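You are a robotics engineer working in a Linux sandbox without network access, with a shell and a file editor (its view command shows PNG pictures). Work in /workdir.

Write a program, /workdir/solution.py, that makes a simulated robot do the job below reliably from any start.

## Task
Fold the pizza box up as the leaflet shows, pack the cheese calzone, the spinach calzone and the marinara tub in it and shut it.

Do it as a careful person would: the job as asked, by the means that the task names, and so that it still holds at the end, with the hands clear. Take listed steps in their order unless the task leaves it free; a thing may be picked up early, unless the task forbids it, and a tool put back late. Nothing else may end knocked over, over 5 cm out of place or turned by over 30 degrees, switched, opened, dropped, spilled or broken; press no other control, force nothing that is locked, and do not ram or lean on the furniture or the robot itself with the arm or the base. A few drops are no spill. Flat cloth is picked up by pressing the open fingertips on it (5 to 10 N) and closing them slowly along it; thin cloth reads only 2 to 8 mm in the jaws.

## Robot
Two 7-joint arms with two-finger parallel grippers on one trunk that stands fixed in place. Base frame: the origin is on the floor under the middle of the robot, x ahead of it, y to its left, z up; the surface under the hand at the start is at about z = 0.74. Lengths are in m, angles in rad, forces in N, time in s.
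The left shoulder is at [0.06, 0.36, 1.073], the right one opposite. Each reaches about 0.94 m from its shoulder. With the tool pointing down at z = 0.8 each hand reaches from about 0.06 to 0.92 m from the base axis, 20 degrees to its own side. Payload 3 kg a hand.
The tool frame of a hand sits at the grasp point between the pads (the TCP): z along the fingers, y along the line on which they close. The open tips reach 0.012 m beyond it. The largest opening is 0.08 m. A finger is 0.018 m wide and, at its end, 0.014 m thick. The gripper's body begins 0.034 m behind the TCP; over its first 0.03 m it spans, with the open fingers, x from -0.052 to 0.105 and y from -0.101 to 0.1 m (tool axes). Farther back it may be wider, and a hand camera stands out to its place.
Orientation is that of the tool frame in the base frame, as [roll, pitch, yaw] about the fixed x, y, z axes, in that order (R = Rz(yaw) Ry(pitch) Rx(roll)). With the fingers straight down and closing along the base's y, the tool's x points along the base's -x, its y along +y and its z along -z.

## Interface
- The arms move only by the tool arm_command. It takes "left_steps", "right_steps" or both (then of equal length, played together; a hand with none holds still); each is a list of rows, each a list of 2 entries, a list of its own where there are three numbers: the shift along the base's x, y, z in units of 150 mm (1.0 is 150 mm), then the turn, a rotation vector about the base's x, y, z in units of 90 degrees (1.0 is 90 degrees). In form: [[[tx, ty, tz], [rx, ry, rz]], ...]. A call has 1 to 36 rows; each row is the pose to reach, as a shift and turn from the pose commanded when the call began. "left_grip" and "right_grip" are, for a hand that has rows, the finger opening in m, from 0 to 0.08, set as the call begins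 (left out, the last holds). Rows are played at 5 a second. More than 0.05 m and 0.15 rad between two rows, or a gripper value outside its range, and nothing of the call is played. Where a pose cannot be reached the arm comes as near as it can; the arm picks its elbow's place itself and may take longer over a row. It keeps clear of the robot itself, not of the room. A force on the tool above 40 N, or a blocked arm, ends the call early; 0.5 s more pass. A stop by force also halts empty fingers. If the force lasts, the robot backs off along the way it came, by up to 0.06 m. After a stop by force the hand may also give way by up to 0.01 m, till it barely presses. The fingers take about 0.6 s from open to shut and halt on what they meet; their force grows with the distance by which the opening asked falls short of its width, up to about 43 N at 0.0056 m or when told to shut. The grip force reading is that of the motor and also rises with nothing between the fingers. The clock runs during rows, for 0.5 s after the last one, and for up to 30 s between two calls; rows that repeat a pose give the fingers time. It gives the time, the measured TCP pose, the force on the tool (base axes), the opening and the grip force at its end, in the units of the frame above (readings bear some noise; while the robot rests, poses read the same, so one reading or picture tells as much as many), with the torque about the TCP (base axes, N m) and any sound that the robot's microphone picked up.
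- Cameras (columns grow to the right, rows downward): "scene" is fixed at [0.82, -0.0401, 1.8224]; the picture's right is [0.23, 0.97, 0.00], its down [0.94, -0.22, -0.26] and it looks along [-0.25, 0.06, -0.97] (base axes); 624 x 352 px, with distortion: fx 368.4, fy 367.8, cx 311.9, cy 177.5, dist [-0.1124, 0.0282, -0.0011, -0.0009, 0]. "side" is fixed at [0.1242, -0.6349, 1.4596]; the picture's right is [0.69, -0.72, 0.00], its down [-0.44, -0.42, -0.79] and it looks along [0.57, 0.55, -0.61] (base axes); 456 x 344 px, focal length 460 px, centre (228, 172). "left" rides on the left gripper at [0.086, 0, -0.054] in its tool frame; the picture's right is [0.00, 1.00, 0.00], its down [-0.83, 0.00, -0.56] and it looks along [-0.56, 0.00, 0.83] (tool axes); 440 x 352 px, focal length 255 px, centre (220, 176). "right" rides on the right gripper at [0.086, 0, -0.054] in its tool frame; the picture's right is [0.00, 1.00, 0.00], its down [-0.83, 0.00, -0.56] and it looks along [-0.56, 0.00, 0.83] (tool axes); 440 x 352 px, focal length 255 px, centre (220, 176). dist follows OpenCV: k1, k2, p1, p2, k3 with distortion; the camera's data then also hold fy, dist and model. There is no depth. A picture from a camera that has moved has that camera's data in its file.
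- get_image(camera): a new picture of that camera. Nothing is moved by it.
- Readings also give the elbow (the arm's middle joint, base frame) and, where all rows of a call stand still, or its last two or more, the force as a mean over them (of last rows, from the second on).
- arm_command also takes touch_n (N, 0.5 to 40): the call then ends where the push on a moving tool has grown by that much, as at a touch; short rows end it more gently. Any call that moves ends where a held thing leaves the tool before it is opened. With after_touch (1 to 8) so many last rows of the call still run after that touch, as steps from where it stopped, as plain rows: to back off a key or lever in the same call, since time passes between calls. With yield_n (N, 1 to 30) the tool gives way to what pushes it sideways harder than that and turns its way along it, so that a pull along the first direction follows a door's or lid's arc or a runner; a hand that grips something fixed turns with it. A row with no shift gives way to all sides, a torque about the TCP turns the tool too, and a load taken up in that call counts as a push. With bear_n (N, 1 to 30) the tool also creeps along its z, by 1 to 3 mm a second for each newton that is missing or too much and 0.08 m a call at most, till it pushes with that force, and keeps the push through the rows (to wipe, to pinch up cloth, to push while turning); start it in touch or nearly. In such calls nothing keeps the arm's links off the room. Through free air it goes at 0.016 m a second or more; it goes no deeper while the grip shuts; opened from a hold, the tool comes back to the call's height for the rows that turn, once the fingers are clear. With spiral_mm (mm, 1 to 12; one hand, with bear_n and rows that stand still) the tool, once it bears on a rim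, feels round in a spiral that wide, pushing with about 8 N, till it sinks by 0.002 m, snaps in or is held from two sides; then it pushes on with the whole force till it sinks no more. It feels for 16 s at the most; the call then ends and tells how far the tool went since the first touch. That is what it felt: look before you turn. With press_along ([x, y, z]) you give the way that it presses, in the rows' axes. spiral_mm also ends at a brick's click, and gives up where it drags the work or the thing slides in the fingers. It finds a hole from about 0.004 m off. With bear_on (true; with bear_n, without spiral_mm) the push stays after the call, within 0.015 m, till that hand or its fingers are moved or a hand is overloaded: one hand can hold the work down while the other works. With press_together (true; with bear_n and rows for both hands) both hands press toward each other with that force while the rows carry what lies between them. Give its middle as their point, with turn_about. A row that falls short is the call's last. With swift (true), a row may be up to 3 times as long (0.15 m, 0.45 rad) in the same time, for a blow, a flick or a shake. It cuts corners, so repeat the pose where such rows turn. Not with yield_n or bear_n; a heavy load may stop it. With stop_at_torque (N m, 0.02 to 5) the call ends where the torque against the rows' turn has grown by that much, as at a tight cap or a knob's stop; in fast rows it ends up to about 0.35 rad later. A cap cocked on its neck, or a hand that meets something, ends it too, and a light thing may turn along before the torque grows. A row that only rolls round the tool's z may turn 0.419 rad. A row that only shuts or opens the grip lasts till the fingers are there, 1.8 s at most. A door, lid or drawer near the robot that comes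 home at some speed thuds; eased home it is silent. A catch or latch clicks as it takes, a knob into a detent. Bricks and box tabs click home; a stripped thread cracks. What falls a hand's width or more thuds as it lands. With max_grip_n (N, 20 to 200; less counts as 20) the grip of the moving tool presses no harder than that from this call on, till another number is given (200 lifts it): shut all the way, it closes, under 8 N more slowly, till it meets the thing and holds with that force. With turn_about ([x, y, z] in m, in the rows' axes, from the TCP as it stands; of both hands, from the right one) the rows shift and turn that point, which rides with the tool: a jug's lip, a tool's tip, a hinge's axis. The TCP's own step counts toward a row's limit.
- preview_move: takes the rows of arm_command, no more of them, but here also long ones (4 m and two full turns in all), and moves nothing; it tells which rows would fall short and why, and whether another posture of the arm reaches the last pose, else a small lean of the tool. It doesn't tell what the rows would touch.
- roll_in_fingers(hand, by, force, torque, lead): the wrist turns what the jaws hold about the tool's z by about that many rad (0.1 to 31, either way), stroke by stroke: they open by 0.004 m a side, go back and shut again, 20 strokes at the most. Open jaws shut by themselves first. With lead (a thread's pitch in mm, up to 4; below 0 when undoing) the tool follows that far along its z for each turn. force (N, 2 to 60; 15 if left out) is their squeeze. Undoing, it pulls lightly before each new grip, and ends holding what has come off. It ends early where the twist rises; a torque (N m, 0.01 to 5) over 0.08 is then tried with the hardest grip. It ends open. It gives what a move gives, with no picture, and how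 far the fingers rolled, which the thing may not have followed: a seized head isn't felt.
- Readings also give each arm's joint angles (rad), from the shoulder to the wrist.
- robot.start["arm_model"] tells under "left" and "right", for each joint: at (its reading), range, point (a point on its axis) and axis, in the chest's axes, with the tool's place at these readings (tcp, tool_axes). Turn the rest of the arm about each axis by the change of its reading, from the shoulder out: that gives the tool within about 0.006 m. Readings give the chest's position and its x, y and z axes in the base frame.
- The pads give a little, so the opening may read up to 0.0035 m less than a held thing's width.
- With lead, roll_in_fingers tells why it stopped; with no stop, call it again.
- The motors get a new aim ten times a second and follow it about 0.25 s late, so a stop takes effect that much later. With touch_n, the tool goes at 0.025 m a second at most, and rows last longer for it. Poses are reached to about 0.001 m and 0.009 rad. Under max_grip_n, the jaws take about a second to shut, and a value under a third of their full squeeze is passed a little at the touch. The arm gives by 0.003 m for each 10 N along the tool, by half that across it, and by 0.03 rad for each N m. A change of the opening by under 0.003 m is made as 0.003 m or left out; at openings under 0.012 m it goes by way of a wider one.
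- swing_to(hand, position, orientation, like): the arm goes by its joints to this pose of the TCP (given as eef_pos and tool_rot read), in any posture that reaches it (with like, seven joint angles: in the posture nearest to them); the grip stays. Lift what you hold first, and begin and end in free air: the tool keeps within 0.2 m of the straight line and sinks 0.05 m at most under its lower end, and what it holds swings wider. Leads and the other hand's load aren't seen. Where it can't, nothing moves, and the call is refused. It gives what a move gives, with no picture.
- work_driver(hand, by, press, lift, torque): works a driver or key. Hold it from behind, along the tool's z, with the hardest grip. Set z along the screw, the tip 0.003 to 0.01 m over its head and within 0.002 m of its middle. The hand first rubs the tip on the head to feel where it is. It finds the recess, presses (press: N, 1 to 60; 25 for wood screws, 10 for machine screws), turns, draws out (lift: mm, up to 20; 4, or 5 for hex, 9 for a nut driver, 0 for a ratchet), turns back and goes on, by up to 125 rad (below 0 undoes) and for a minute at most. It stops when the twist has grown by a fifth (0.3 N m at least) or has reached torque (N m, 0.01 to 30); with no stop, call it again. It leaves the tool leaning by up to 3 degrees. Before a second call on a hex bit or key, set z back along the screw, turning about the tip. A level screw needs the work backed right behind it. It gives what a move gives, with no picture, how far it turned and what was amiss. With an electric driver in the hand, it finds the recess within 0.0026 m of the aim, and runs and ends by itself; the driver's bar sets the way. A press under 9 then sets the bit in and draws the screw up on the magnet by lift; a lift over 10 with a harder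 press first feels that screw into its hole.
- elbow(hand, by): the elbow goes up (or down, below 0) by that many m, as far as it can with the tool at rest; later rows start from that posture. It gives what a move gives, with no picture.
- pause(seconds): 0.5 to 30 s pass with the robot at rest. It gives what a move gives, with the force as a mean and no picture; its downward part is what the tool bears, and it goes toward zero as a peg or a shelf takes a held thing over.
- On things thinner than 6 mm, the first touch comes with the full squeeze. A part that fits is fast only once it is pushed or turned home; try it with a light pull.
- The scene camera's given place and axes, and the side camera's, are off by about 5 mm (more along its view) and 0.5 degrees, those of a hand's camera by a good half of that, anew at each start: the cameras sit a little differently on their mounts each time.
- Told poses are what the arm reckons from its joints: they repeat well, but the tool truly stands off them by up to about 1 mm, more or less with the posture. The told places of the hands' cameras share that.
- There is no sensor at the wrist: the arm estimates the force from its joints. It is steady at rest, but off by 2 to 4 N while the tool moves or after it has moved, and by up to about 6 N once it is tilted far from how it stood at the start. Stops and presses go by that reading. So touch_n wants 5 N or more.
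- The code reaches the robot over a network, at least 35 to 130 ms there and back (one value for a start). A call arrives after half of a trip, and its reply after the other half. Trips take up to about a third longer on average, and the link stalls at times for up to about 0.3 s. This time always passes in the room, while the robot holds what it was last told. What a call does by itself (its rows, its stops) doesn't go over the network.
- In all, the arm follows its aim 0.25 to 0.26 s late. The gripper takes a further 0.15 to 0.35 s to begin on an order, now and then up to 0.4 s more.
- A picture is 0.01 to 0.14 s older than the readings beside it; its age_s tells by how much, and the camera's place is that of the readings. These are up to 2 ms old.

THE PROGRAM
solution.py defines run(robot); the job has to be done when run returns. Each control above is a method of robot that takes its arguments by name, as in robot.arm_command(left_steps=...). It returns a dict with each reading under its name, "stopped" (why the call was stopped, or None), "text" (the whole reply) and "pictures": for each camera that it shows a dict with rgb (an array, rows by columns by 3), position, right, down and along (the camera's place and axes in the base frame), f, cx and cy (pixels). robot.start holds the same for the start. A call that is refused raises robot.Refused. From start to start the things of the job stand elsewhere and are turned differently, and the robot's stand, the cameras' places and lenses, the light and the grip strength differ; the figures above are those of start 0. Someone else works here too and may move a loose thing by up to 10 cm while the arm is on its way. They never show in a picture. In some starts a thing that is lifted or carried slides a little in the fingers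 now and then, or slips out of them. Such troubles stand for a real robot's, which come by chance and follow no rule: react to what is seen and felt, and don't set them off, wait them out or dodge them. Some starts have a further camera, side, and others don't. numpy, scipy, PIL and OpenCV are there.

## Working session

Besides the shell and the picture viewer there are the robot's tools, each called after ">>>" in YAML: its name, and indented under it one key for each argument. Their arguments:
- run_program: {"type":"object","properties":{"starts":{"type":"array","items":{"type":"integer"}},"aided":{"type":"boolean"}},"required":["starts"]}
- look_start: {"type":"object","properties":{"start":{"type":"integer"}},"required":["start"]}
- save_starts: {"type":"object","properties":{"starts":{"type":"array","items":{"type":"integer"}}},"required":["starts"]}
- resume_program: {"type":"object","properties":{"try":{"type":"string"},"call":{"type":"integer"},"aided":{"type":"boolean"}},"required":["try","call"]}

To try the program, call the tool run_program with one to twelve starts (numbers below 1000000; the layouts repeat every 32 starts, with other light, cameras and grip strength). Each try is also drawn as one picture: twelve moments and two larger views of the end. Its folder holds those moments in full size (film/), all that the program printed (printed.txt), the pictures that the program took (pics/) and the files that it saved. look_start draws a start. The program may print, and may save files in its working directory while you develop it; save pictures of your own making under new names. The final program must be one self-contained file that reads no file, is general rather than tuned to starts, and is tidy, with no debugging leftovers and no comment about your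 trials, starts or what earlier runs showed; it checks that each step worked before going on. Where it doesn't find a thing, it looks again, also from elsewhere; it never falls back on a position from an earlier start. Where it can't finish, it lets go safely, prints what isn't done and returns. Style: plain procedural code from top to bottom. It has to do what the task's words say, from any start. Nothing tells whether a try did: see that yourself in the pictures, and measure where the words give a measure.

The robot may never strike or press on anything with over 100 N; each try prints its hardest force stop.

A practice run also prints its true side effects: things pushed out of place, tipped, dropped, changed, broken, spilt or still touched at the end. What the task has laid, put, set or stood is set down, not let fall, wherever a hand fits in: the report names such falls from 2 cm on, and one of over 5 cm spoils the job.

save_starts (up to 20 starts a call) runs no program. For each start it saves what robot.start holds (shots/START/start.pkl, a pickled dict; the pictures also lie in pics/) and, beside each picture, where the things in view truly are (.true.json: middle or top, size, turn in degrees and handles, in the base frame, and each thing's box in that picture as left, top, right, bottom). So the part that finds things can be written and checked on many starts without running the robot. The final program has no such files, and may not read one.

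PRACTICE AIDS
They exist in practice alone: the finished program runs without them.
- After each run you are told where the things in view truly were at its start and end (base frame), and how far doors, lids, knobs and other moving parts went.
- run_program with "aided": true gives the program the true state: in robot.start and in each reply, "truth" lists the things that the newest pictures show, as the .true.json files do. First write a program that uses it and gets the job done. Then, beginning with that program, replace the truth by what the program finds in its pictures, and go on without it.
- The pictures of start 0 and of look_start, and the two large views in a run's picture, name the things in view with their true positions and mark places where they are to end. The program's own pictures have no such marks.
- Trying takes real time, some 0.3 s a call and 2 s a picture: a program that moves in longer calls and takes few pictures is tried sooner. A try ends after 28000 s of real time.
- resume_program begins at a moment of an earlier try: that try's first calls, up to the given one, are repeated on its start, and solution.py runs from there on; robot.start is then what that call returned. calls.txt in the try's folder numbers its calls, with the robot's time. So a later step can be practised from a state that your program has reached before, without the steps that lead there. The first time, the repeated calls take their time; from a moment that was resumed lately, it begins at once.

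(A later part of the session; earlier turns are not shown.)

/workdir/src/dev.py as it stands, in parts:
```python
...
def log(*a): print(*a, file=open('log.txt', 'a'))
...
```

>>> run_program:
  starts: [27,21,1]
  aided: true

```text
start 27: the program ran to its end; ended at 903 s after 416 calls; force stops 1, the hardest at 40 N; side effects: none; picture: runs/038_start27/film.png
truly, at the start (base frame, m): pizza box middle [0.569, -0.17, 0.741], turned -179.0 degrees; cheese calzone middle [0.502, 0.194, 0.753], turned 73.0 degrees; pizza box inside top [0.569, -0.172, 0.743], turned -179.0 degrees; spinach calzone middle [0.688, 0.154, 0.753], turned 103.0 degrees; marinara tub middle [0.771, 0.033, 0.754], turned 139.0 degrees; pizza box right side middle [0.451, -0.172, 0.741], turned to -0.0 degrees (shut 90.0, open 0.0); pizza box right back ear middle [0.452, -0.294, 0.741], turned to 0.0 degrees (shut 90.0, open 0.0); pizza box back wall middle [0.571, -0.293, 0.741], turned to -0.0 degrees (shut 90.0, open 0.0); pizza box right front ear middle [0.45, -0.049, 0.741], turned to -0.0 degrees (shut 90.0, open 0.0); pizza box front wall middle [0.568, -0.047, 0.741], turned to -0.0 degrees (shut 90.0, open 0.0); pizza box left side middle [0.687, -0.169, 0.741], turned to 0.0 degrees (shut 90.0, open 0.0); pizza box left back ear middle [0.689, -0.291, 0.741], turned to 0.0 degrees (shut 90.0, open 0.0); pizza box lid middle [0.572, -0.411, 0.741], turned to 0.0 degrees (shut 90.0, open 0.0); pizza box right lid wing middle [0.464, -0.416, 0.741], turned to 0.0 degrees (shut 90.0, open 0.0); pizza box wall top middle [0.567, -0.017, 0.741], turned to -0.0 degrees (shut 90.0, open 0.0); pizza box inner wall middle [0.567, 0.012, 0.741], turned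 to -0.0 degrees (shut 90.0, open 0.0)
truly, at the end (base frame, m): pizza box middle [0.531, -0.063, 0.741], turned 160.0 degrees; cheese calzone middle [0.516, 0.287, 0.753], turned 73.0 degrees; pizza box inside top [0.531, -0.065, 0.743], turned 160.0 degrees; spinach calzone middle [0.695, 0.285, 0.753], turned 103.0 degrees; marinara tub middle [0.801, 0.285, 0.754], turned 139.0 degrees; pizza box lid flap middle [0.409, -0.396, 0.742], turned to 0.0 degrees (shut 90.0, open 0.0); pizza box left lid wing middle [0.548, -0.33, 0.742], turned to 0.8 degrees (shut 90.0, open 0.0); pizza box lid middle [0.448, -0.29, 0.741], turned to -0.0 degrees (shut 90.0, open 0.0)
truly, parts that move: pizza box right side turns from 90 (shut) to 0 (open) degrees: -0 at the start, -0 to 103.9 on the way, 82.1 at the end; pizza box right back ear turns from 90 (shut) to 0 (open) degrees: 0 at the start, -4.5 to 95.9 on the way, 45.5 at the end; pizza box back wall turns from 90 (shut) to 0 (open) degrees: -0 at the start, -1.2 to 3.7 on the way, 0 at the end; pizza box right front ear turns from 90 (shut) to 0 (open) degrees: -0 at the start, -0 to 111.1 on the way, 88.4 at the end; pizza box front wall turns from 90 (shut) to 0 (open) degrees: -0 at the start, -0 to 102.5 on the way, 84 at the end; pizza box left side turns from 90 (shut) to 0 (open) degrees: 0 at the start, 0 to 103 on the way, 82.1 at the end; pizza box left back ear turns from 90 (shut) to 0 (open) degrees: 0 at the start, -2.3 to 102.7 on the way, 49 at the end; pizza box lid turns from 90 (shut) to 0 (open) degrees: 0 at the start, -0.7 to 1.1 on the way, -0 at the end
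Setback: the fingers met something on their way
Setback: the fingers met something on their way
Setback: the fingers met something on their way
Not done: raise the back wall and fold the flap

start 21: the program ran to its end; ended at 917 s after 417 calls; force stops 1, the hardest at 40 N; side effects: none; picture: runs/038_start21/film.png
truly, at the start (base frame, m): pizza box middle [0.701, -0.307, 0.741], turned -164.0 degrees; cheese calzone middle [0.627, 0.095, 0.753], turned -40.0 degrees; pizza box inside top [0.701, -0.309, 0.743], turned -164.0 degrees; spinach calzone middle [0.763, 0.13, 0.753], turned -41.0 degrees; marinara tub middle [0.824, -0.007, 0.754], turned -122.0 degrees; pizza box right side middle [0.587, -0.339, 0.741], turned to 0.0 degrees (shut 90.0, open 0.0); pizza box right front ear middle [0.554, -0.221, 0.741], turned to -0.0 degrees (shut 90.0, open 0.0); pizza box right back ear middle [0.62, -0.457, 0.741], turned to 0.0 degrees (shut 90.0, open 0.0); pizza box front wall middle [0.668, -0.189, 0.741], turned to -0.0 degrees (shut 90.0, open 0.0); pizza box wall top middle [0.66, -0.16, 0.741], turned to -0.0 degrees (shut 90.0, open 0.0); pizza box inner wall middle [0.652, -0.132, 0.741], turned to -0.0 degrees (shut 90.0, open 0.0); pizza box back wall middle [0.734, -0.426, 0.741], turned to -0.0 degrees (shut 90.0, open 0.0); pizza box right lid wing middle [0.663, -0.572, 0.741], turned to 0.0 degrees (shut 90.0, open 0.0); pizza box left side middle [0.815, -0.276, 0.741], turned to 0.0 degrees (shut 90.0, open 0.0); pizza box left front ear middle [0.781, -0.158, 0.741], turned to -0.0 degrees (shut 90.0, open 0.0)
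truly, at the end (base frame, m): pizza box middle [0.545, -0.142, 0.742], turned 177.0 degrees; cheese calzone middle [0.622, 0.284, 0.753], turned -40.0 degrees; pizza box inside top [0.545, -0.144, 0.743], turned 177.0 degrees; spinach calzone middle [0.757, 0.284, 0.753], turned -41.0 degrees; marinara tub middle [0.71, 0.195, 0.754], turned -123.0 degrees; pizza box lid flap middle [0.525, -0.496, 0.742], turned to 0.1 degrees (shut 90.0, open 0.0); pizza box right lid wing middle [0.423, -0.38, 0.742], turned to 0.0 degrees (shut 90.0, open 0.0); pizza box lid middle [0.531, -0.383, 0.741], turned to 0.0 degrees (shut 90.0, open 0.0); pizza box left lid wing middle [0.639, -0.393, 0.742], turned to 0.9 degrees (shut 90.0, open 0.0); pizza box right back ear middle [0.457, -0.251, 0.774], turned to 46.8 degrees (shut 90.0, open 0.0)
truly, parts that move: pizza box right side turns from 90 (shut) to 0 (open) degrees: 0 at the start, 0 to 103.6 on the way, 68.1 at the end; pizza box right front ear turns from 90 (shut) to 0 (open) degrees: -0 at the start, -0.8 to 108.9 on the way, 77.4 at the end; pizza box right back ear turns from 90 (shut) to 0 (open) degrees: 0 at the start, -3.5 to 99.4 on the way, 46.8 at the end; pizza box front wall turns from 90 (shut) to 0 (open) degrees: -0 at the start, -0.2 to 101.4 on the way, 55.1 at the end; pizza box wall top turns from 90 (shut) to 0 (open) degrees: -0 at the start, -0 to 98.3 on the way, 42.4 at the end; pizza box inner wall turns from 90 (shut) to 0 (open) degrees: -0 at the start, -0 to 106.2 on the way, 51 at the end; pizza box back wall turns from 90 (shut) to 0 (open) degrees: -0 at the start, -0.7 to 3.8 on the way, -0 at the end; pizza box right lid wing turns from 90 (shut) to 0 (open) degrees: 0 at the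 start, 0 to 0.1 on the way, 0 at the end
Setback: the box is not to be seen
Setback: the box is not to be seen
Setback: the box is not to be seen
Not done: roll the front wall over

start 1: the program ran to its end; ended at 342 s after 185 calls; force stops 0; side effects: none; picture: runs/038_start1/film.png
truly, at the start (base frame, m): pizza box middle [0.637, -0.225, 0.741], turned 142.0 degrees; cheese calzone middle [0.542, 0.053, 0.753], turned 115.0 degrees; pizza box inside top [0.636, -0.226, 0.743], turned 142.0 degrees; spinach calzone middle [0.697, 0.108, 0.753], turned -88.0 degrees; marinara tub middle [0.809, 0.182, 0.754], turned 179.0 degrees; pizza box back wall middle [0.561, -0.322, 0.741], turned to -0.0 degrees (shut 90.0, open 0.0); pizza box right side middle [0.543, -0.152, 0.741], turned to 0.0 degrees (shut 90.0, open 0.0); pizza box right back ear middle [0.468, -0.249, 0.741], turned to 0.0 degrees (shut 90.0, open 0.0); pizza box left side middle [0.73, -0.297, 0.741], turned to -0.0 degrees (shut 90.0, open 0.0); pizza box left back ear middle [0.655, -0.394, 0.741], turned to 0.0 degrees (shut 90.0, open 0.0); pizza box front wall middle [0.712, -0.127, 0.741], turned to -0.0 degrees (shut 90.0, open 0.0); pizza box lid middle [0.489, -0.415, 0.741], turned to -0.0 degrees (shut 90.0, open 0.0); pizza box right front ear middle [0.619, -0.056, 0.741], turned to -0.0 degrees (shut 90.0, open 0.0); pizza box wall top middle [0.731, -0.104, 0.741], turned to -0.0 degrees (shut 90.0, open 0.0); pizza box left front ear middle [0.805, -0.2, 0.741], turned to -0.0 degrees (shut 90.0, open 0.0); pizza box right lid wing middle [0.401, -0.352, 0.741], turned to 0.0 degrees (shut 90.0, open 0.0)
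truly, at the end (base frame, m): pizza box middle [0.5, -0.15, 0.741], turned -179.0 degrees; cheese calzone middle [0.546, 0.284, 0.753], turned 115.0 degrees; pizza box inside top [0.5, -0.152, 0.743], turned -179.0 degrees; spinach calzone middle [0.695, 0.284, 0.753], turned -89.0 degrees; marinara tub middle [0.809, 0.182, 0.754], turned 179.0 degrees; pizza box lid flap middle [0.504, -0.505, 0.742], turned to 0.0 degrees (shut 90.0, open 0.0); pizza box right lid wing middle [0.395, -0.397, 0.741], turned to -0.0 degrees (shut 90.0, open 0.0); pizza box lid middle [0.503, -0.392, 0.741], turned to 0.0 degrees (shut 90.0, open 0.0); pizza box left lid wing middle [0.611, -0.394, 0.742], turned to 1.3 degrees (shut 90.0, open 0.0); pizza box right back ear middle [0.393, -0.274, 0.762], turned to 0.2 degrees (shut 90.0, open 0.0)
truly, parts that move: pizza box back wall turns from 90 (shut) to 0 (open) degrees: -0 at the start, -0.1 to -0 on the way, -0 at the end; pizza box right side turns from 90 (shut) to 0 (open) degrees: 0 at the start, 0 to 103.2 on the way, 51 at the end; pizza box right back ear turns from 90 (shut) to 0 (open) degrees: 0 at the start, 0 to 0.2 on the way, 0.2 at the end; pizza box left side turns from 90 (shut) to 0 (open) degrees: -0 at the start, -0 to 1.7 on the way, 0.9 at the end; pizza box left back ear turns from 90 (shut) to 0 (open) degrees: 0 at the start, 0 to 0.3 on the way, 0.3 at the end; pizza box front wall turns from 90 (shut) to 0 (open) degrees: -0 at the start, -0 to 0.2 on the way, 0.1 at the end; pizza box lid turns from 90 (shut) to 0 (open) degrees: -0 at the start, -0 to 0.1 on the way, 0 at the end; pizza box right front ear turns from 90 (shut) to 0 (open) degrees: -0 at the start, -0 to -0 on the way, 0 at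 the end
Setback: the side wall is not in the fingers
Setback: the side wall is not in the fingers
Setback: the side wall is not in the fingers
Not done: fold up the left side
```

```bash
cd /workdir && cat > lg.sh <<'E'
#!/bin/bash
# lg.sh RUN FROMSTEP TOSTEP [filter]  compact log
f=$(ls -d runs/*$1*|tail -1)/log.txt
awk -v a=$2 -v b=$3 '/^==== STEP/{s=$3} s>=a&&s<=b' $f | grep -v -E 'travel:|withdraw:|view:' | sed -E 's/<[a-z_<>]+:[0-9]+//; s/stopped in row ([0-9]+) \([a-z]+ hand\): /STOP\1 /; s/the force on the tool changed by as much.*/touch/; s/; the command.*//; s/\(the readings.*//; s/  +/ /g; s/\.0\b//g' | grep -E "${4:-.}" | cut -c1-${W:-200}
E
chmod +x lg.sh; ./lg.sh 038_start1 2 3 | head -60
```

```text
==== STEP 2 call 77 t=127.1 cpu=16: fold up the right side 
[80] touch_floor:1012 R(-0.1 -45.5 29.8) F(0.3 0.9 1.2) op70/0
[81] touch_floor:1013 R(0 -45.2 15.7) F(-0.2 1.5 0.9) op70/0.1 STOP1 touch
[82] drag_blank:1023 R(0.1 -44.9 15.5) F(-2.3 0.4 11.6) op70.4/0.7
[83] shift_box:1005 R(2.7 -44.8 15.4) F(5 -2.5 10.3) op70/0.1
FIT [15, 16] share 0.99 at (559.3 -160.8 -37.9) err (2.4 1.6 0.1) {} TRUE {}
[93] touch_floor:1012 R(0.1 -44.9 29.8) F(-0.2 2.8 0.9) op70/0.1
[94] touch_floor:1013 R(0.4 -45.7 15.5) F(0.2 2.8 1.9) op70/0.8 STOP1 touch
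[95] drag_blank:1023 R(0.4 -45.7 15.3) F(-2.3 -0.8 13.6) op70/0.3
[96] shift_box:1005 R(2.9 -44.2 15.4) F(3.8 0 10.8) op70/0.6
FIT [17, 18] share 0.98 at (547.5 -151.6 -37.9) err (2.6 1.9 0.1) {} TRUE {}
[107] fork_side:1102 L(-159.3 -60.6 32.9) F(-0.1 0.7 2.3) op61.6/0
[108] approach:1074 L(-118.8 -59.2 13.3) F(1.4 -2.3 1) op61.6/0.1
[109] fork_side:1104 L(-119.1 -59.4 18.7) F(2.1 0.7 1.6) op61.6/0
[110] fork_side:1105 L(-119 -59.3 18.4) F(2.1 0.7 1.2) op20.4/0.3
[111] fork_side:1106 L(-124 -59.7 16.5) F(2.3 0.4 2) op20.4/0.2
[112] pinch:233 L(-123.9 -59.7 16.6) F(1.5 0.9 3.1) op2.4/37.5
[113] crease_side:1124 L(-81.3 -59.3 40.3) F(1 0.8 1.9) op2.4/36.9
[116] crease_side:1127 L(-112.3 -59.3 34.4) F(1.2 0.1 3.8) op2.4/36.8
[117] crease_side:1128 L(-112.2 -59.6 34.5) F(1.4 -0.4 5.1) op14.4/0
[118] crease_side:1129 L(-112.3 -59.6 32.4) F(1.1 -1.1 3.2) op14.4/0.1
[119] let_go:1081 L(-112.3 -59.6 32.4) F(1.1 -0.9 3.2) op39.6/0.1
[120] let_go:1082 L(-149.6 -59.4 90.3) F(1.7 1.3 1.2) op39.6/0.2
FIT [19, 20] share 0.87 at (546.1 -149.8 -37.7) err (1.2 0.6 0.3) {'right side': (58, 55.8)} TRUE {}
==== STEP 3 call 129 t=246.2 cpu=20: fold up the left side 
[131] take_side:1115 L(-126.9 -0.1 58.7) F(0.3 -0.2 2.4) op39.6/0
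[132] approach:1074 L(-110.8 0.7 32.4) F(0.7 -0.4 1.3) op39.6/0.1
[133] pinch:233 L(-110.8 0.7 32.5) F(0.9 -0.2 1.1) op2.4/37.3
[134] shift_box:1005 L(-110.5 0 32.4) F(-1.1 2.6 3.4) op2.4/37.1
[135] let_go:1081 L(-110.6 0 32.4) F(-1.1 2.2 2.9) op39.6/0.1
[136] let_go:1082 L(-147.2 0.6 91.5) F(1.1 -0.7 -0.1) op39.6/0
FIT [21, 22] share 0.83 at (501.5 -150.4 0.2) err (0.5 1.4 0.2) {'right side': (100, 58.3)} TRUE {}
[146] take_side:1115 L(-78.8 40.4 68.8) F(-0 -0.3 1) op39.6/0
[147] approach:1074 L(-84.4 40.5 38.3) F(2 -1.3 1.8) op39.6/0.1
[148] pinch:233 L(-84.4 40.5 38.4) F(1.7 -1.4 1.2) op0/29
PRINT Setback: the side wall is not in the fingers
FIT [23, 24] share 0.80 at (503.6 -149.9 0.8) err (2.6 1.9 0.8) {'left side': (0, 1.1)} TRUE {'right side': 52.3}
[162] take_side:1115 L(-79.8 40.3 68.2) F(1.1 -0.4 -0.3) op40/0.1
[163] approach:1074 L(-85.6 39 38.3) F(-0.2 -1.2 1.9) op40/0
[164] pinch:233 L(-85.4 39.1 37.3) F(-0.6 -0.9 1.3) op0/28.9
PRINT Setback: the side wall is not in the fingers
FIT [25, 26] share 0.82 at (502.8 -150.4 0.9) err (1.8 1.4 -0.1) {'left side': (0, 1)} TRUE {'right side': 51.3}
[178] take_side:1115 L(-80.1 40.4 68) F(3.2 -0.8 2) op40/0.1
[179] approach:1074 L(-85.4 38.7 38) F(0.9 -1.7 1.6) op40/0
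[180] pinch:233 L(-85.6 38.9 37.9) F(-0.5 -1.6 1.5) op0/28.4
PRINT Setback: the side wall is not in the fingers
PRINT Not done: fold up the left side
```

```bash
cd /workdir && for r in 038_start27 038_start21; do ./lg.sh $r 2 10 'FIT|STEP|PRINT|STOP[0-9]+ the' ; done
```

```text
==== STEP 2 call 99 t=156.1 cpu=17: fold up the right side 
FIT [17, 18] share 0.97 at (543.6 -160.6 0.6) err (-0.4 0.2 -0.4) {} TRUE {}
FIT [19, 20] share 0.97 at (534.6 -155.4 0.6) err (-0.4 0.4 -0.4) {} TRUE {}
FIT [21, 22] share 0.94 at (534.8 -156.4 0.4) err (-0.2 -0.6 0.4) {'right side': (60, 56.2)} TRUE {}
==== STEP 3 call 151 t=270.2 cpu=21: fold up the left side 
FIT [23, 24] share 0.92 at (503.2 -150.5 -0.2) err (0.2 -0.7 -0.2) {'right side': (63, 59.6)} TRUE {}
FIT [25, 26] share 0.86 at (505.9 -151.4 0) err (0.9 0.4 0) {'left side': (59, 55.4)} TRUE {}
==== STEP 4 call 202 t=379.2 cpu=24: fold in the left back ear 
FIT [27, 28] share 0.84 at (515.5 -143.3 -4.7) err (-0.4 -0.5 0.3) {'left back ear': (54, 50.5)} TRUE {}
==== STEP 5 call 221 t=442.9 cpu=25: fold in the left front ear 
FIT [29, 30] share 0.85 at (516.1 -147.4 -2.4) err (0.2 1.4 -0.4) {'left front ear': (55, 52.8)} TRUE {}
==== STEP 6 call 240 t=509.2 cpu=26: fold in the right back ear 
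FIT [31, 32] share 0.93 at (494.1 -129.9 9.1) err (-0.2 0.8 0.1) {'right back ear': (48, 44.5)} TRUE {}
==== STEP 7 call 260 t=577.8 cpu=28: fold in the right front ear 
FIT [33, 34] share 0.90 at (490.8 -139.2 4.7) err (-0.4 0.6 -0.3) {'right front ear': (52, 51.5)} TRUE {}
==== STEP 8 call 279 t=643.3 cpu=29: fold up the front wall 
FIT [35, 36] share 0.91 at (503 -150.5 0) err (0 0.3 0) {'right side': (65, 61)} TRUE {}
FIT [37, 38] share 0.82 at (504.1 -153.9 0.2) err (0.1 -1.1 0.2) {'front wall': (59, 58.1)} TRUE {}
==== STEP 9 call 318 t=740.5 cpu=32: roll the front wall over 
[334] roll:1238 L(0.2 83.5 35.9) F(3.4 1.3 1.6) op33.6/2.6 R(-10.1 -111.7 19) F(-0.4 -1.5 2.5) op0/24.9 STOP2 the held thing left the tool
[335] roll:1238 L(2.4 87.3 36.4) F(2 3 5.9) op22.3/18.8 R(-9.1 -111.6 19.6) F(0.4 -1.8 4.3) op0/25.1 STOP2 the held thing left the tool
[342] press_tabs:1045 L(0 94.2 33.2) F(1.4 -0.2 0.4) op16.2/0 R(-8 -112.3 19) F(0.7 -2.6 5.5) op10.1/0 STOP1 the force on the tool passed its limit at 40 N 
FIT [39, 40] share 0.90 at (504.8 -154.1 0.1) err (0.8 -0.3 0.1) {'front wall': (89, 89.8), 'right side': (91, 88.3), 'left side': (93, 88.3)} TRUE {'right back ear': 45.4, 'inner wall': 108.7, 'wall 
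==== STEP 10 call 358 t=810.9 cpu=35: raise the back wall and fold the flap 
FIT [41, 42] share 0.74 at (529.6 -81.7 -20.6) err (1.3 -0.1 0.4) {} TRUE {'right back ear': 45.5, 'inner wall': 56.7, 'wall top': 46.2, 'front wall': 83.7, 'left side': 82.4, 'right side': 82.4}
PRINT Setback: the fingers met something on their way
FIT [43, 44] share 0.67 at (528.7 -73.5 -20.4) err (-0.7 2.2 -0.4) {'back wall': (1, -0), 'lid flap': (-2, 0.1)} TRUE {'right back ear': 45.5, 'inner wall': 58.4, 'wall top': 47.3, 'front wall': 85, '
PRINT Setback: the fingers met something on their way
FIT [45, 46] share 0.69 at (529.5 -69 -20.3) err (0.1 1.7 -0.3) {'back wall': (1, -0), 'lid flap': (-2, 0.1)} TRUE {'right back ear': 45.5, 'inner wall': 58.6, 'wall top': 46.7, 'front wall': 85.3, 'l
PRINT Setback: the fingers met something on their way
PRINT Not done: raise the back wall and fold the flap
==== STEP 2 call 96 t=151.5 cpu=17: fold up the right side 
[102] shift_box:1005 R(14.8 -82.2 15) F(-2.6 1.9 3.6) op69.9/0.1 STOP27 the force on the tool passed its limit at 40 N 
FIT [17, 18] share 0.99 at (662.8 -262.7 16.1) err (-0.7 1.1 0.1) {} TRUE {}
FIT [19, 20] share 0.99 at (634.1 -222.8 16.4) err (-0.5 0.9 -0.6) {} TRUE {}
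FIT [21, 22] share 0.99 at (611.2 -195.1 16.6) err (-0.3 1.6 -0.4) {} TRUE {}
FIT [23, 24] share 0.98 at (597.7 -177.8 16.6) err (0.2 1 -0.4) {} TRUE {}
FIT [25, 26] share 0.98 at (590.4 -161.7 16.7) err (-0.2 1 -0.3) {} TRUE {}
FIT [27, 28] share 0.97 at (589.7 -161.8 16.7) err (0.2 0.9 -0.3) {'right side': (59, 56)} TRUE {}
==== STEP 3 call 187 t=327.1 cpu=23: fold up the left side 
FIT [29, 30] share 0.94 at (550.9 -150.8 -0.6) err (0.9 1 -0.6) {'right side': (62, 58.9)} TRUE {}
FIT [31, 32] share 0.87 at (553.7 -152.4 -0.4) err (1.7 1.4 -0.4) {'left side': (58, 55.3)} TRUE {}
==== STEP 4 call 238 t=439.4 cpu=26: fold in the left back ear 
FIT [33, 34] share 0.87 at (560.5 -145.4 -4.3) err (0.6 1.4 -0.3) {'left back ear': (54, 51.5)} TRUE {}
==== STEP 5 call 257 t=503.6 cpu=28: fold in the left front ear 
FIT [35, 36] share 0.86 at (562.5 -149 -2) err (0.5 1.8 -0) {'left front ear': (56, 52.5)} TRUE {}
==== STEP 6 call 276 t=570 cpu=29: fold in the right back ear 
FIT [37, 38] share 0.82 at (552.7 -141.2 3.4) err (-0.4 0.6 0.4) {'right back ear': (59, 49.9)} TRUE {}
==== STEP 7 call 296 t=638.2 cpu=31: fold in the right front ear 
FIT [39, 40] share 0.84 at (543.1 -153.4 -3.3) err (0.2 1.4 -0.3) {'right front ear': (55, 48.9)} TRUE {'right back ear': 49.9}
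==== STEP 8 call 315 t=704.3 cpu=32: fold up the front wall 
FIT [41, 42] share 0.87 at (543.9 -154.9 -3) err (0 0.8 -0) {'front wall': (57, 57.1)} TRUE {'right back ear': 50}
==== STEP 9 call 339 t=781.8 cpu=34: roll the front wall over 
FIT [43, 44] share 0.38 at (556.5 -120.6 -3.4) err (11.6 23.2 -0.4) {'front wall': (85, 55.1), 'right side': (91, 68.1), 'left side': (85, 67.6)} TRUE {'wall top': 42.4, 'inner wall': 51, 'left front 
FIT [45, 46] share 0.50 at (549.4 -117.5 -3.9) err (4.5 26.3 -0.9) {'front wall': (87, 55.1), 'right side': (97, 68.1), 'left side': (74, 67.6)} TRUE {'wall top': 42.4, 'inner wall': 51, 'left front e
PRINT Setback: the box is not to be seen
FIT [47, 48] share 0.38 at (556.6 -121.2 -3.4) err (11.7 22.6 -0.4) {'front wall': (85, 55.1), 'right side': (90, 68.1), 'left side': (85, 67.6)} TRUE {'wall top': 42.4, 'inner wall': 51, 'left front 
FIT [49, 50] share 0.51 at (549.9 -113.9 -4) err (5 29.9 -1) {'front wall': (91, 55.1), 'right side': (97, 68.1), 'left side': (75, 67.6)} TRUE {'wall top': 42.4, 'inner wall': 51, 'left front ear': 7
PRINT Setback: the box is not to be seen
FIT [51, 52] share 0.40 at (554 -120.8 -3.4) err (9.1 23 -0.4) {'front wall': (85, 55.1), 'right side': (93, 68.1), 'left side': (82, 67.6)} TRUE {'wall top': 42.4, 'inner wall': 51, 'left front ear':
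FIT [53, 54] share 0.52 at (549.9 -114.2 -4) err (4.9 29.6 -1) {'front wall': (91, 55.1), 'right side': (96, 68.1), 'left side': (75, 67.6)} TRUE {'wall top': 42.4, 'inner wall': 51, 'left front ear':
PRINT Setback: the box is not to be seen
PRINT Not done: roll the front wall over
```

```bash
cd /workdir && W=150 ./lg.sh 038_start27 9 10 | head -48;  W=150 ./lg.sh 038_start21 9 9 | head -28; cat old/stageF0.py old/stageF1.py | head -40; grep -A22 -h '' runs/026*/log.txt | cut -c1-220 | head -30
```

```text
==== STEP 9 call 318 t=740.5 cpu=32: roll the front wall over 
[322] take_side:1115 L(-131.2 45.2 58.1) F(1.8 1.9 1.1) op39.9/0
[323] approach:1074 L(-113.6 45 32.5) F(0.2 1.2 1.8) op39.9/0.1
[324] pinch:233 L(-113.6 45 32.7) F(0.8 1.3 2.8) op2.7/32.3
[325] stand_sides_upright:1218 L(-91.9 44.6 40.1) F(2.4 1.9 5.1) op2.7/31.6
[326] stand_sides_upright:1219 L(-92.2 44.6 40.1) F(1.6 1.5 5.7) op2.7/32.5 R(23.1 -109 39) F(-0.9 -0.9 -1) op0/24.7
[327] stand_sides_upright:1220 R(-10.6 -110.4 20) F(2 -1.6 13.3) op0/25.4
[328] stand_sides_upright:1221 L(-92.6 44.5 39.2) F(1.6 1.1 2.5) op24.8/0.1 R(-10.2 -111.8 18.9) F(-0.2 -5 12.2) op0/24.7
[329] stand_sides_upright:1222 L(-97.1 45.4 131.9) F(0.9 0.1 2.5) op24.8/0.1 R(-10.3 -111.8 18.8) F(0.2 -5.2 11.6) op0/24.2
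[330] stand_sides_upright:1223 R(-10.2 -112.3 18.5) F(-3 -6.7 28) op0/25.2
[331] roll_front_wall:1243 L(-1.1 213 75) F(1.7 1.6 1.8) op39.7/0.1 R(-10.5 -112.5 18.3) F(-3.5 -6.6 28.4) op0/25.4
[332] roll_front_wall:1245 L(-0.1 87.3 68.1) F(4.1 5.6 5.1) op40.3/2 R(-9.3 -111.8 18.2) F(-0.3 -5.9 27.2) op0/25.1
[333] roll_front_wall:1246 L(0.6 81 38.6) F(0.5 8.5 11) op41.2/5.1 R(-10 -111.1 18.6) F(-1.8 -4.6 28.1) op0/24.7
[334] roll:1238 L(0.2 83.5 35.9) F(3.4 1.3 1.6) op33.6/2.6 R(-10.1 -111.7 19) F(-0.4 -1.5 2.5) op0/24.9 STOP2 the held thing left the tool
[335] roll:1238 L(2.4 87.3 36.4) F(2 3 5.9) op22.3/18.8 R(-9.1 -111.6 19.6) F(0.4 -1.8 4.3) op0/25.1 STOP2 the held thing left the tool
[336] roll:1238 L(0.3 90.5 34.4) F(-2.8 8.5 14.9) op18.5/26.8 R(-7.8 -111.9 18.8) F(-0.2 -9.3 33.3) op0/25.1
[337] roll:1238 L(0.1 94.1 34.5) F(-0.6 13.7 11.6) op10.1/31.6 R(-7.9 -111.9 18.8) F(-0.7 -9.4 33.9) op0/24.7
[338] roll:1238 L(0.2 94.2 34.2) F(1.1 9.6 10.6) op9/28.3 R(-7.9 -111.9 18.8) F(-0.7 -9 34.4) op0/25.1
[339] roll:1238 L(0 94.6 34.3) F(3.7 1.9 7.1) op9.2/29.8 R(-7.7 -111.9 18.7) F(-0.5 -8.5 34.2) op0/24.5
[340] roll:1238 L(0 94.7 34) F(0.6 5.5 6.9) op9/28.9 R(-7.8 -111.8 18.7) F(-0.9 -8.7 34.3) op0/24.9
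[341] roll:1238 L(0 94.7 34) F(0.8 5.4 6.9) op9/29 R(-7.8 -111.8 18.7) F(-0.8 -8.6 34.1) op0/25.2
[342] press_tabs:1045 L(0 94.2 33.2) F(1.4 -0.2 0.4) op16.2/0 R(-8 -112.3 19) F(0.7 -2.6 5.5) op10.1/0 STOP1 the force on the tool passed its limit at
[343] press_tabs:1046 L(-0.1 93.1 27.3) F(0.9 0.2 2.2) op16.2/0 R(-8 -111.7 19.3) F(0.3 -1.2 7) op0/0
[344] press_tabs:1047 L(0.5 93 23.8) F(-3.9 5.7 17.4) op16.2/0 R(-8.1 -111.3 19.6) F(0.6 -1.1 6.7) op0/0.1
[345] press_tabs:1048 L(-0.4 93.7 33.4) F(2.1 0.5 -0.9) op16.2/0 R(-8.2 -112.4 19) F(0.5 -3 5.9) op0/0.1
[346] roll_front_wall:1256 R(-10.4 -199.2 178.2) F(-0.9 0.2 -1.9) op0/0.1
[348] let_go:1081 L(-0.3 93 33.6) F(1.6 0.5 -0.6) op35.1/0.1
[349] let_go:1082 L(-0.9 93.4 103.5) F(1.6 -1.2 1.1) op35.1/0.2
FIT [39, 40] share 0.90 at (504.8 -154.1 0.1) err (0.8 -0.3 0.1) {'front wall': (89, 89.8), 'right side': (91, 88.3), 'left side': (93, 88.3)} TRUE {'
==== STEP 10 call 358 t=810.9 cpu=35: raise the back wall and fold the flap 
[360] slide_tray:1058 L(-0.5 92.4 80.4) F(1.5 -0.6 0.1) op49.8/0
[361] approach:1074 L(-0.6 92.9 34.1) F(1.1 0.6 1.8) op49.8/0.1
[362] pinch:233 L(-0.4 93.2 34.2) F(1.1 0.5 1.1) op9/32.1
[363] slide_tray:1061 L(-0.5 93.1 35.1) F(1.1 0.5 0.9) op9/32.2
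[364] shift_box:1005 L(-0.4 93.2 34.8) F(1.6 -0.4 -0.2) op9/31.8
[365] press_tabs:1045 L(-0.5 93 35) F(1.3 -0.4 0.1) op16.8/2.2
[366] press_tabs:1046 L(0.5 93.5 28.8) F(0.5 0.9 4.4) op16.8/2.4
[367] press_tabs:1047 L(1.4 92.4 23.2) F(0.7 -0.4 14.2) op16.8/2.1
[368] press_tabs:1048 L(-0.8 92.7 34.1) F(0.8 0.7 -0.3) op16.6/1.4
[369] let_go:1081 L(-0.5 92.7 34.6) F(0.8 -0 1) op35.7/0.4
[370] let_go:1082 L(-0.5 93.2 103.9) F(1.9 0.4 1.5) op33.8/0.1
FIT [41, 42] share 0.74 at (529.6 -81.7 -20.6) err (1.3 -0.1 0.4) {} TRUE {'right back ear': 45.5, 'inner wall': 56.7, 'wall top': 46.2, 'front wall':
[380] slide_tray:1058 L(-0.2 92.7 80.7) F(2.2 -0 2.1) op49.8/0
[381] approach:1074 L(0.4 92.1 47.9) F(2.7 -1.9 3.8) op49.8/0.4 STOP2 touch
PRINT Setback: the fingers met something on their way
FIT [43, 44] share 0.67 at (528.7 -73.5 -20.4) err (-0.7 2.2 -0.4) {'back wall': (1, -0), 'lid flap': (-2, 0.1)} TRUE {'right back ear': 45.5, 'inner 
[395] slide_tray:1058 L(-0.2 93.1 80.4) F(1.3 0.4 2.8) op49.8/0.1
[396] approach:1074 L(0.8 92.3 53.3) F(1.6 1.2 3.1) op49.8/0.6 STOP2 touch
==== STEP 9 call 339 t=781.8 cpu=34: roll the front wall over 
[343] take_side:1115 L(-130 45.8 56.8) F(0.7 -1 1.1) op39.9/0.1
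[344] approach:1074 L(-112 46.9 31.1) F(-0.2 -2 0.8) op39.9/0
[345] pinch:233 L(-112.2 46.1 31.5) F(0.9 -1.3 1) op2.7/25.5
[346] stand_sides_upright:1218 L(-90.4 45.2 38.5) F(-2 -0.1 1.2) op2.7/25.2
[347] stand_sides_upright:1219 R(23.7 -108.2 38.6) F(-3.3 0.6 0.8) op0/19.7
[348] stand_sides_upright:1220 R(-8.8 -109.2 20.4) F(-1.2 0.5 16.3) op0/19.4
[349] stand_sides_upright:1221 L(-90.6 45.4 38.7) F(0.4 -0.7 -0.4) op24.8/0 R(-9.2 -110.5 19.4) F(-2.9 -2.5 14.4) op0/19.8
[350] stand_sides_upright:1222 L(-95.9 46.1 131.5) F(-0.8 0.4 1.1) op24.8/0 R(-9.5 -110.4 19.3) F(-2.3 -2.3 13.4) op0/19.7
[351] stand_sides_upright:1223 R(-9 -110.8 18.9) F(-6.3 -3.8 27.3) op0/19.5
[352] roll_front_wall:1243 L(0.5 214.6 75.1) F(-1.3 0.5 -1) op39.7/0 R(-8.8 -111 18.9) F(-6.6 -2.7 27.6) op0/19.3
[353] roll_front_wall:1245 L(1 87.6 68) F(-1 3.2 2.9) op39.5/0.1 R(-8.1 -109.9 19) F(-3.5 -1.6 26.7) op0/19.4
[354] roll_front_wall:1246 L(1.7 79.6 37.1) F(-0.8 3.5 8.3) op40.5/2 R(-8.8 -109.7 18.9) F(-5.1 -2.4 28.7) op0/19.5
[355] roll:1238 L(1.3 84.3 34.8) F(-0.8 6.6 4.1) op32.3/5 R(-8.8 -109.6 18.9) F(-4.4 -1.5 27.6) op0/19.7
[356] roll:1238 L(0.8 87.6 33.2) F(0.5 2.6 5.3) op27.1/4 R(-8.7 -109.5 18.9) F(-4.1 -1.5 27.2) op0/19.5
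[357] roll:1238 L(0.8 88.4 34.8) F(-1.1 0.6 7.1) op24.4/24 R(-8.7 -109.7 18.8) F(-4 -2 27) op0/19.6
[358] roll:1238 L(0.7 91.1 35.1) F(-1.2 2 5.9) op18.9/21.3 R(-8.6 -109.5 18.9) F(-3.9 -1.6 27.4) op0/19.8
[359] roll:1238 L(1.2 92.9 35.6) F(-1.6 3.6 5.1) op14.5/19.8 R(-8.6 -109.5 18.9) F(-3.6 -1.4 27.5) op0/19.9
[360] roll:1238 L(0.9 95.1 35.6) F(-1.5 1.9 3.6) op11.5/24.9 R(-8.5 -109.6 18.9) F(-3.9 -1.7 27.2) op0/19.8
[361] roll:1238 L(0.9 94.4 36.3) F(-0.4 2.8 6.2) op11.5/25.7 R(-8.5 -109.7 18.7) F(-3.7 -1.8 26.8) op0/19.5
[362] roll:1238 L(0.9 94.6 36.2) F(-0.5 3.2 6.1) op10.9/24.5 R(-8.5 -109.7 18.7) F(-3.7 -1.8 26.9) op0/19.2
[363] press_tabs:1045 L(-0.2 94.8 36.6) F(-0.4 -2.1 1.2) op16.6/1.3 R(-8.6 -109.8 18.2) F(-4 -2.7 26.3) op0/19.8
[364] press_tabs:1046 L(0.6 93.3 27.3) F(1 -1.6 2.9) op16.4/0.4 R(-8.5 -109.6 18.3) F(-3.6 -2.8 26) op0/19.2
[365] press_tabs:1047 L(1.3 93.5 23.6) F(-3.9 2.2 17.2) op16.4/0.2 R(-8.3 -108.7 18.8) F(-3 -0.3 27.2) op0/19.1
[366] press_tabs:1048 L(0.4 94 33.2) F(0.1 -1.2 -2) op16.6/0.9 R(-8.9 -110.1 18) F(-3.2 -2.5 24.8) op0/19.8
[367] roll_front_wall:1256 R(-10.2 -200.2 180.1) F(-2.3 1.2 -0.7) op0/19.5
[369] let_go:1081 L(0.9 93.9 34.3) F(0.6 0 0.8) op35.7/0.3
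[370] let_go:1082 L(1 94.5 103.6) F(-0.1 -0.1 -0.9) op35.9/0
def roll_pose(Y,z,beta,w):
    c,s=cs(beta); zt=A([0,-s,-c]); e=A([0,c,-s])
    return W(A([0,Y,z])-12*zt+w/2*e,frame(zt,e))
def run(robot):
    init(robot); look('left'); setbox(); S['both']=1
    up('right',-6)
    h='left'; w=40
    play({h:[W([-60,130,170],S['cmd'][h][1]),roll_pose(200,150,25,w),roll_pose(200,90,25,w),roll_pose(190,72,25,w)]},left_grip=w/1000); look('left')
    for Y,z in ((140,84),(110,88),(88,84),(72,75),(63,63)):
        move(h,roll_pose(Y,z,25,w),step=0.012); look('left')
    for beta,z in ((17,48),(8,35),(0,22)):
        move(h,roll_pose(99-w*cs(beta)[0],z,beta,w),step=0.006,astep=0.06); look('left')
    for w in (33,26,19,13):
        play({h:[roll_pose(98.5-w,22,0,w)]*2},left_grip=w/1000); look('left')
    play({h:[roll_pose(88.3,22,0,9.8)]*5},left_grip=0,max_grip_n=25); look('left')
    grip(h,0.03); up(h,90); look('left'); hold(0.5); up('right',90); look('right'); look('side'); hold(0.5)
def sq(beta,w,z=22):
    c,s=cs(beta); zt=A([0,-s,-c]); e=A([0,c,-s])
    return W(A([0,98.1+17*max(0,-s),z])-12*zt-w/2*e,frame(zt,e))
def run(robot):
    init(robot); look('left'); setbox(); S['both']=1
    h='left'
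    for b,w in ((-5,33),(-10,26)):
        play({h:[sq(b,w)]*2},left_grip=w/1000); look('left')
    play({h:[sq(-10,20)]*5},left_grip=0,max_grip_n=30); look('left')
    for b,w in ((-5,17),(0,14),(5,11),(10,10),(0,10)):
        play({h:[sq(b,w)]*3},astep=0.03); look('left')
    play({h:[sq(0,10)]*5},left_grip=0,max_grip_n=200); look('left')
    grip(h,0.03); up(h,90); look('left'); hold(0.5); up('right',90); look('right'); look('side'); hold(0.5)
[1] look {'inner wall': 35.1, 'front wall': 90.5, 'wall top': 98.4, 'Rback': 49.6, 'Rfront': 90.0, 'Lfront': 90.0, 'Lback': 51.3, 'Rside': 91.5, 'Lside': 90.4} [([0.519, -0.167, 0.741], 176.0, 0)]
[2]  L(0.2 82.9 32.6) F(0.4 4.4 9.7) op31.5/3.8 T(-1.7 -1.8 0.1) r(-10.2 -109.6 18.6) F(-0.9 -4.5 25.0) op0.0/25.2 T(-0.5 -0.5 -1.8)  
[3] look {'inner wall': 51.2, 'front wall': 90.5, 'wall top': 98.3, 'Rback': 49.6, 'Rfront': 90.0, 'Lfront': 90.0, 'Lback': 51.2, 'Rside': 91.5, 'Lside': 90.5} [([0.519, -0.167, 0.741], 176.0, 0)]
[4]  L(0.3 85.2 31.4) F(1.6 -0.2 7.4) op27.3/12.7 T(-4.5 -0.7 -1.1) r(-10.3 -109.7 18.6) F(-1.0 -4.3 25.1) op0.0/24.8 T(-0.6 -0.5 -1.4)  
[5] look {'inner wall': 60.3, 'front wall': 90.4, 'wall top': 97.3, 'back wall': 0.5, 'Rback': 49.5, 'Rfront': 89.9, 'Lfront': 90.0, 'Lback': 51.1, 'Rside': 91.5, 'Lside': 90.6} [([0.519, -0.167, 0.742], 176.0, 0)]
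[6]  L(-0.2 87.8 32.4) F(1.7 -0.4 8.6) op21.8/26.9 T(-7.5 -0.0 0.2) r(-10.4 -109.8 18.5) F(-1.0 -4.9 25.0) op0.0/25.4 T(-0.3 0.1 -1.0)  
[7] look {'inner wall': 82.9, 'front wall': 90.5, 'wall top': 81.5, 'back wall': 0.7, 'Rback': 49.4, 'Rfront': 90.0, 'Lfront': 90.0, 'Lback': 50.8, 'Rside': 91.5, 'Lside': 91.0, 'lid': -0.6} [([0.519, -0.167, 0.742], 176
[8]  L(0.1 93.1 32.9) F(-1.4 10.3 10.2) op9.7/31.8 T(-4.2 -2.6 0.8) r(-10.3 -110.2 18.5) F(-1.1 -6.0 24.7) op0.0/24.5 T(-0.2 0.3 -1.6)  
[9] look {'inner wall': 110.4, 'front wall': 90.5, 'wall top': 69.6, 'back wall': 0.5, 'Rback': 49.4, 'Rfront': 90.0, 'Lfront': 90.0, 'Lback': 50.7, 'Rside': 91.5, 'Lside': 91.1, 'lid': -0.5} [([0.519, -0.168, 0.741], 17
[10]  L(0.3 93.2 32.7) F(1.3 6.6 8.0) op9.0/30.0 T(0.7 0.1 -0.2) r(-10.3 -110.3 18.5) F(-1.2 -6.0 24.8) op0.0/24.8 T(-0.3 0.4 -1.8)  
[11] look {'inner wall': 110.9, 'front wall': 90.4, 'wall top': 69.1, 'back wall': 0.5, 'Rback': 49.4, 'Rfront': 89.9, 'Lfront': 89.9, 'Lback': 50.7, 'Rside': 91.5, 'Lside': 91.1, 'lid': -0.5} [([0.519, -0.168, 0.741], 1
[12]  L(0.1 93.6 32.6) F(3.5 0.0 3.0) op9.7/32.0 T(6.1 -1.2 -0.1) r(-10.1 -110.3 18.5) F(-1.2 -5.6 25.0) op0.0/25.0 T(-0.4 0.2 -1.4)  
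[13] look {'inner wall': 112.0, 'front wall': 90.0, 'wall top': 68.0, 'back wall': 0.5, 'Rback': 49.4, 'Rfront': 89.6, 'Lfront': 89.6, 'Lback': 50.5, 'Rside': 91.6, 'Lside': 91.1, 'lid': -0.5} [([0.519, -0.168, 0.741], 1
[14]  L(-0.5 94.1 32.2) F(2.9 -1.3 0.5) op11.1/32.1 T(6.7 -0.7 -0.2) r(-10.1 -110.1 18.5) F(-0.7 -5.1 24.9) op0.0/24.9 T(-0.3 0.5 -0.9)  
[15] look {'inner wall': 112.8, 'front wall': 90.1, 'wall top': 67.1, 'back wall': 0.5, 'Rback': 49.4, 'Rfront': 89.7, 'Lfront': 89.7, 'Lback': 50.5, 'Rside': 91.6, 'Lside': 91.1, 'lid': -0.5} [([0.518, -0.167, 0.741], 1
[16]  L(-0.9 93.9 31.9) F(3.1 0.9 6.1) op9.0/29.9 T(-1.7 3.3 0.8) r(-10.4 -109.9 18.4) F(-0.8 -5.1 24.8) op0.0/25.5 T(-0.4 0.7 -0.4)  
[17] look {'inner wall': 108.6, 'front wall': 90.0, 'wall top': 71.5, 'back wall': 0.5, 'Rback': 49.4, 'Rfront': 89.6, 'Lfront': 89.6, 'Lback': 50.4, 'Rside': 91.5, 'Lside': 91.4, 'lid': -0.5} [([0.518, -0.167, 0.741], 1
[18]  L(-0.9 93.9 31.9) F(2.4 2.3 5.5) op9.0/30.3 T(-1.9 3.2 -1.1) r(-10.4 -109.9 18.4) F(-1.3 -5.2 24.7) op0.0/24.9 T(-0.3 0.6 0.2)  
[19] look {'inner wall': 108.6, 'front wall': 90.0, 'wall top': 71.6, 'back wall': 0.5, 'Rback': 49.5, 'Rfront': 89.6, 'Lfront': 89.6, 'Lback': 50.3, 'Rside': 91.5, 'Lside': 91.5, 'lid': -0.5} [([0.518, -0.167, 0.741], 1
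[20]  L(-0.9 92.7 31.1) F(1.6 0.5 2.5) op30.0/0.0 T(-1.3 -1.6 0.3) r(-10.4 -110.5 17.9) F(-0.5 -5.9 23.1) op0.0/24.7 T(-0.3 3.1 0.5)  
[21]  L(-0.5 93.0 102.6) F(0.7 1.5 0.5) op30.0/0.1 T(-3.4 -1.8 0.4) r(-10.4 -110.5 17.9) F(-0.5 -6.1 23.1) op0.0/25.1 T(-0.3 3.6 0.8)  ['left hand SHORT: row 3 (row 3: the arm would meet the other arm; short by 0.019 m a
[22] look {'back wall': 1.5, 'wall top': 74.3, 'Rback': 49.7, 'inner wall': 104.6, 'front wall': 89.7, 'Lback': 50.4, 'Lfront': 89.6, 'Rfront': 89.6, 'Rside': 91.4, 'Lside': 91.4} [([0.518, -0.167, 0.744], 176.0, 1)]
[23]  l(0.0 92.9 101.9) F(1.0 1.4 0.7) op30.0/0.0 T(-2.7 -1.5 0.8) R(-13.1 -108.5 98.0) F(-0.8 -1.3 -1.2) op0.0/24.9 T(0.5 0.3 0.0)  
[24] look {'wall top': 74.9, 'inner wall': 104.0, 'front wall': 89.7, 'Rback': 51.0, 'Lfront': 89.6, 'Rfront': 89.7, 'Lback': 53.7, 'Lside': 88.4, 'Rside': 88.4} [([0.518, -0.167, 0.742], 176.0, 0)]
[25] look {'wall top': 74.9, 'inner wall': 104.0, 'front wall': 89.7, 'Rback': 51.0, 'Lfront': 89.6, 'Rfront': 89.7, 'Lback': 53.7, 'Lside': 88.4, 'Rside': 88.4} [([0.518, -0.167, 0.742], 176.0, 0)]
```

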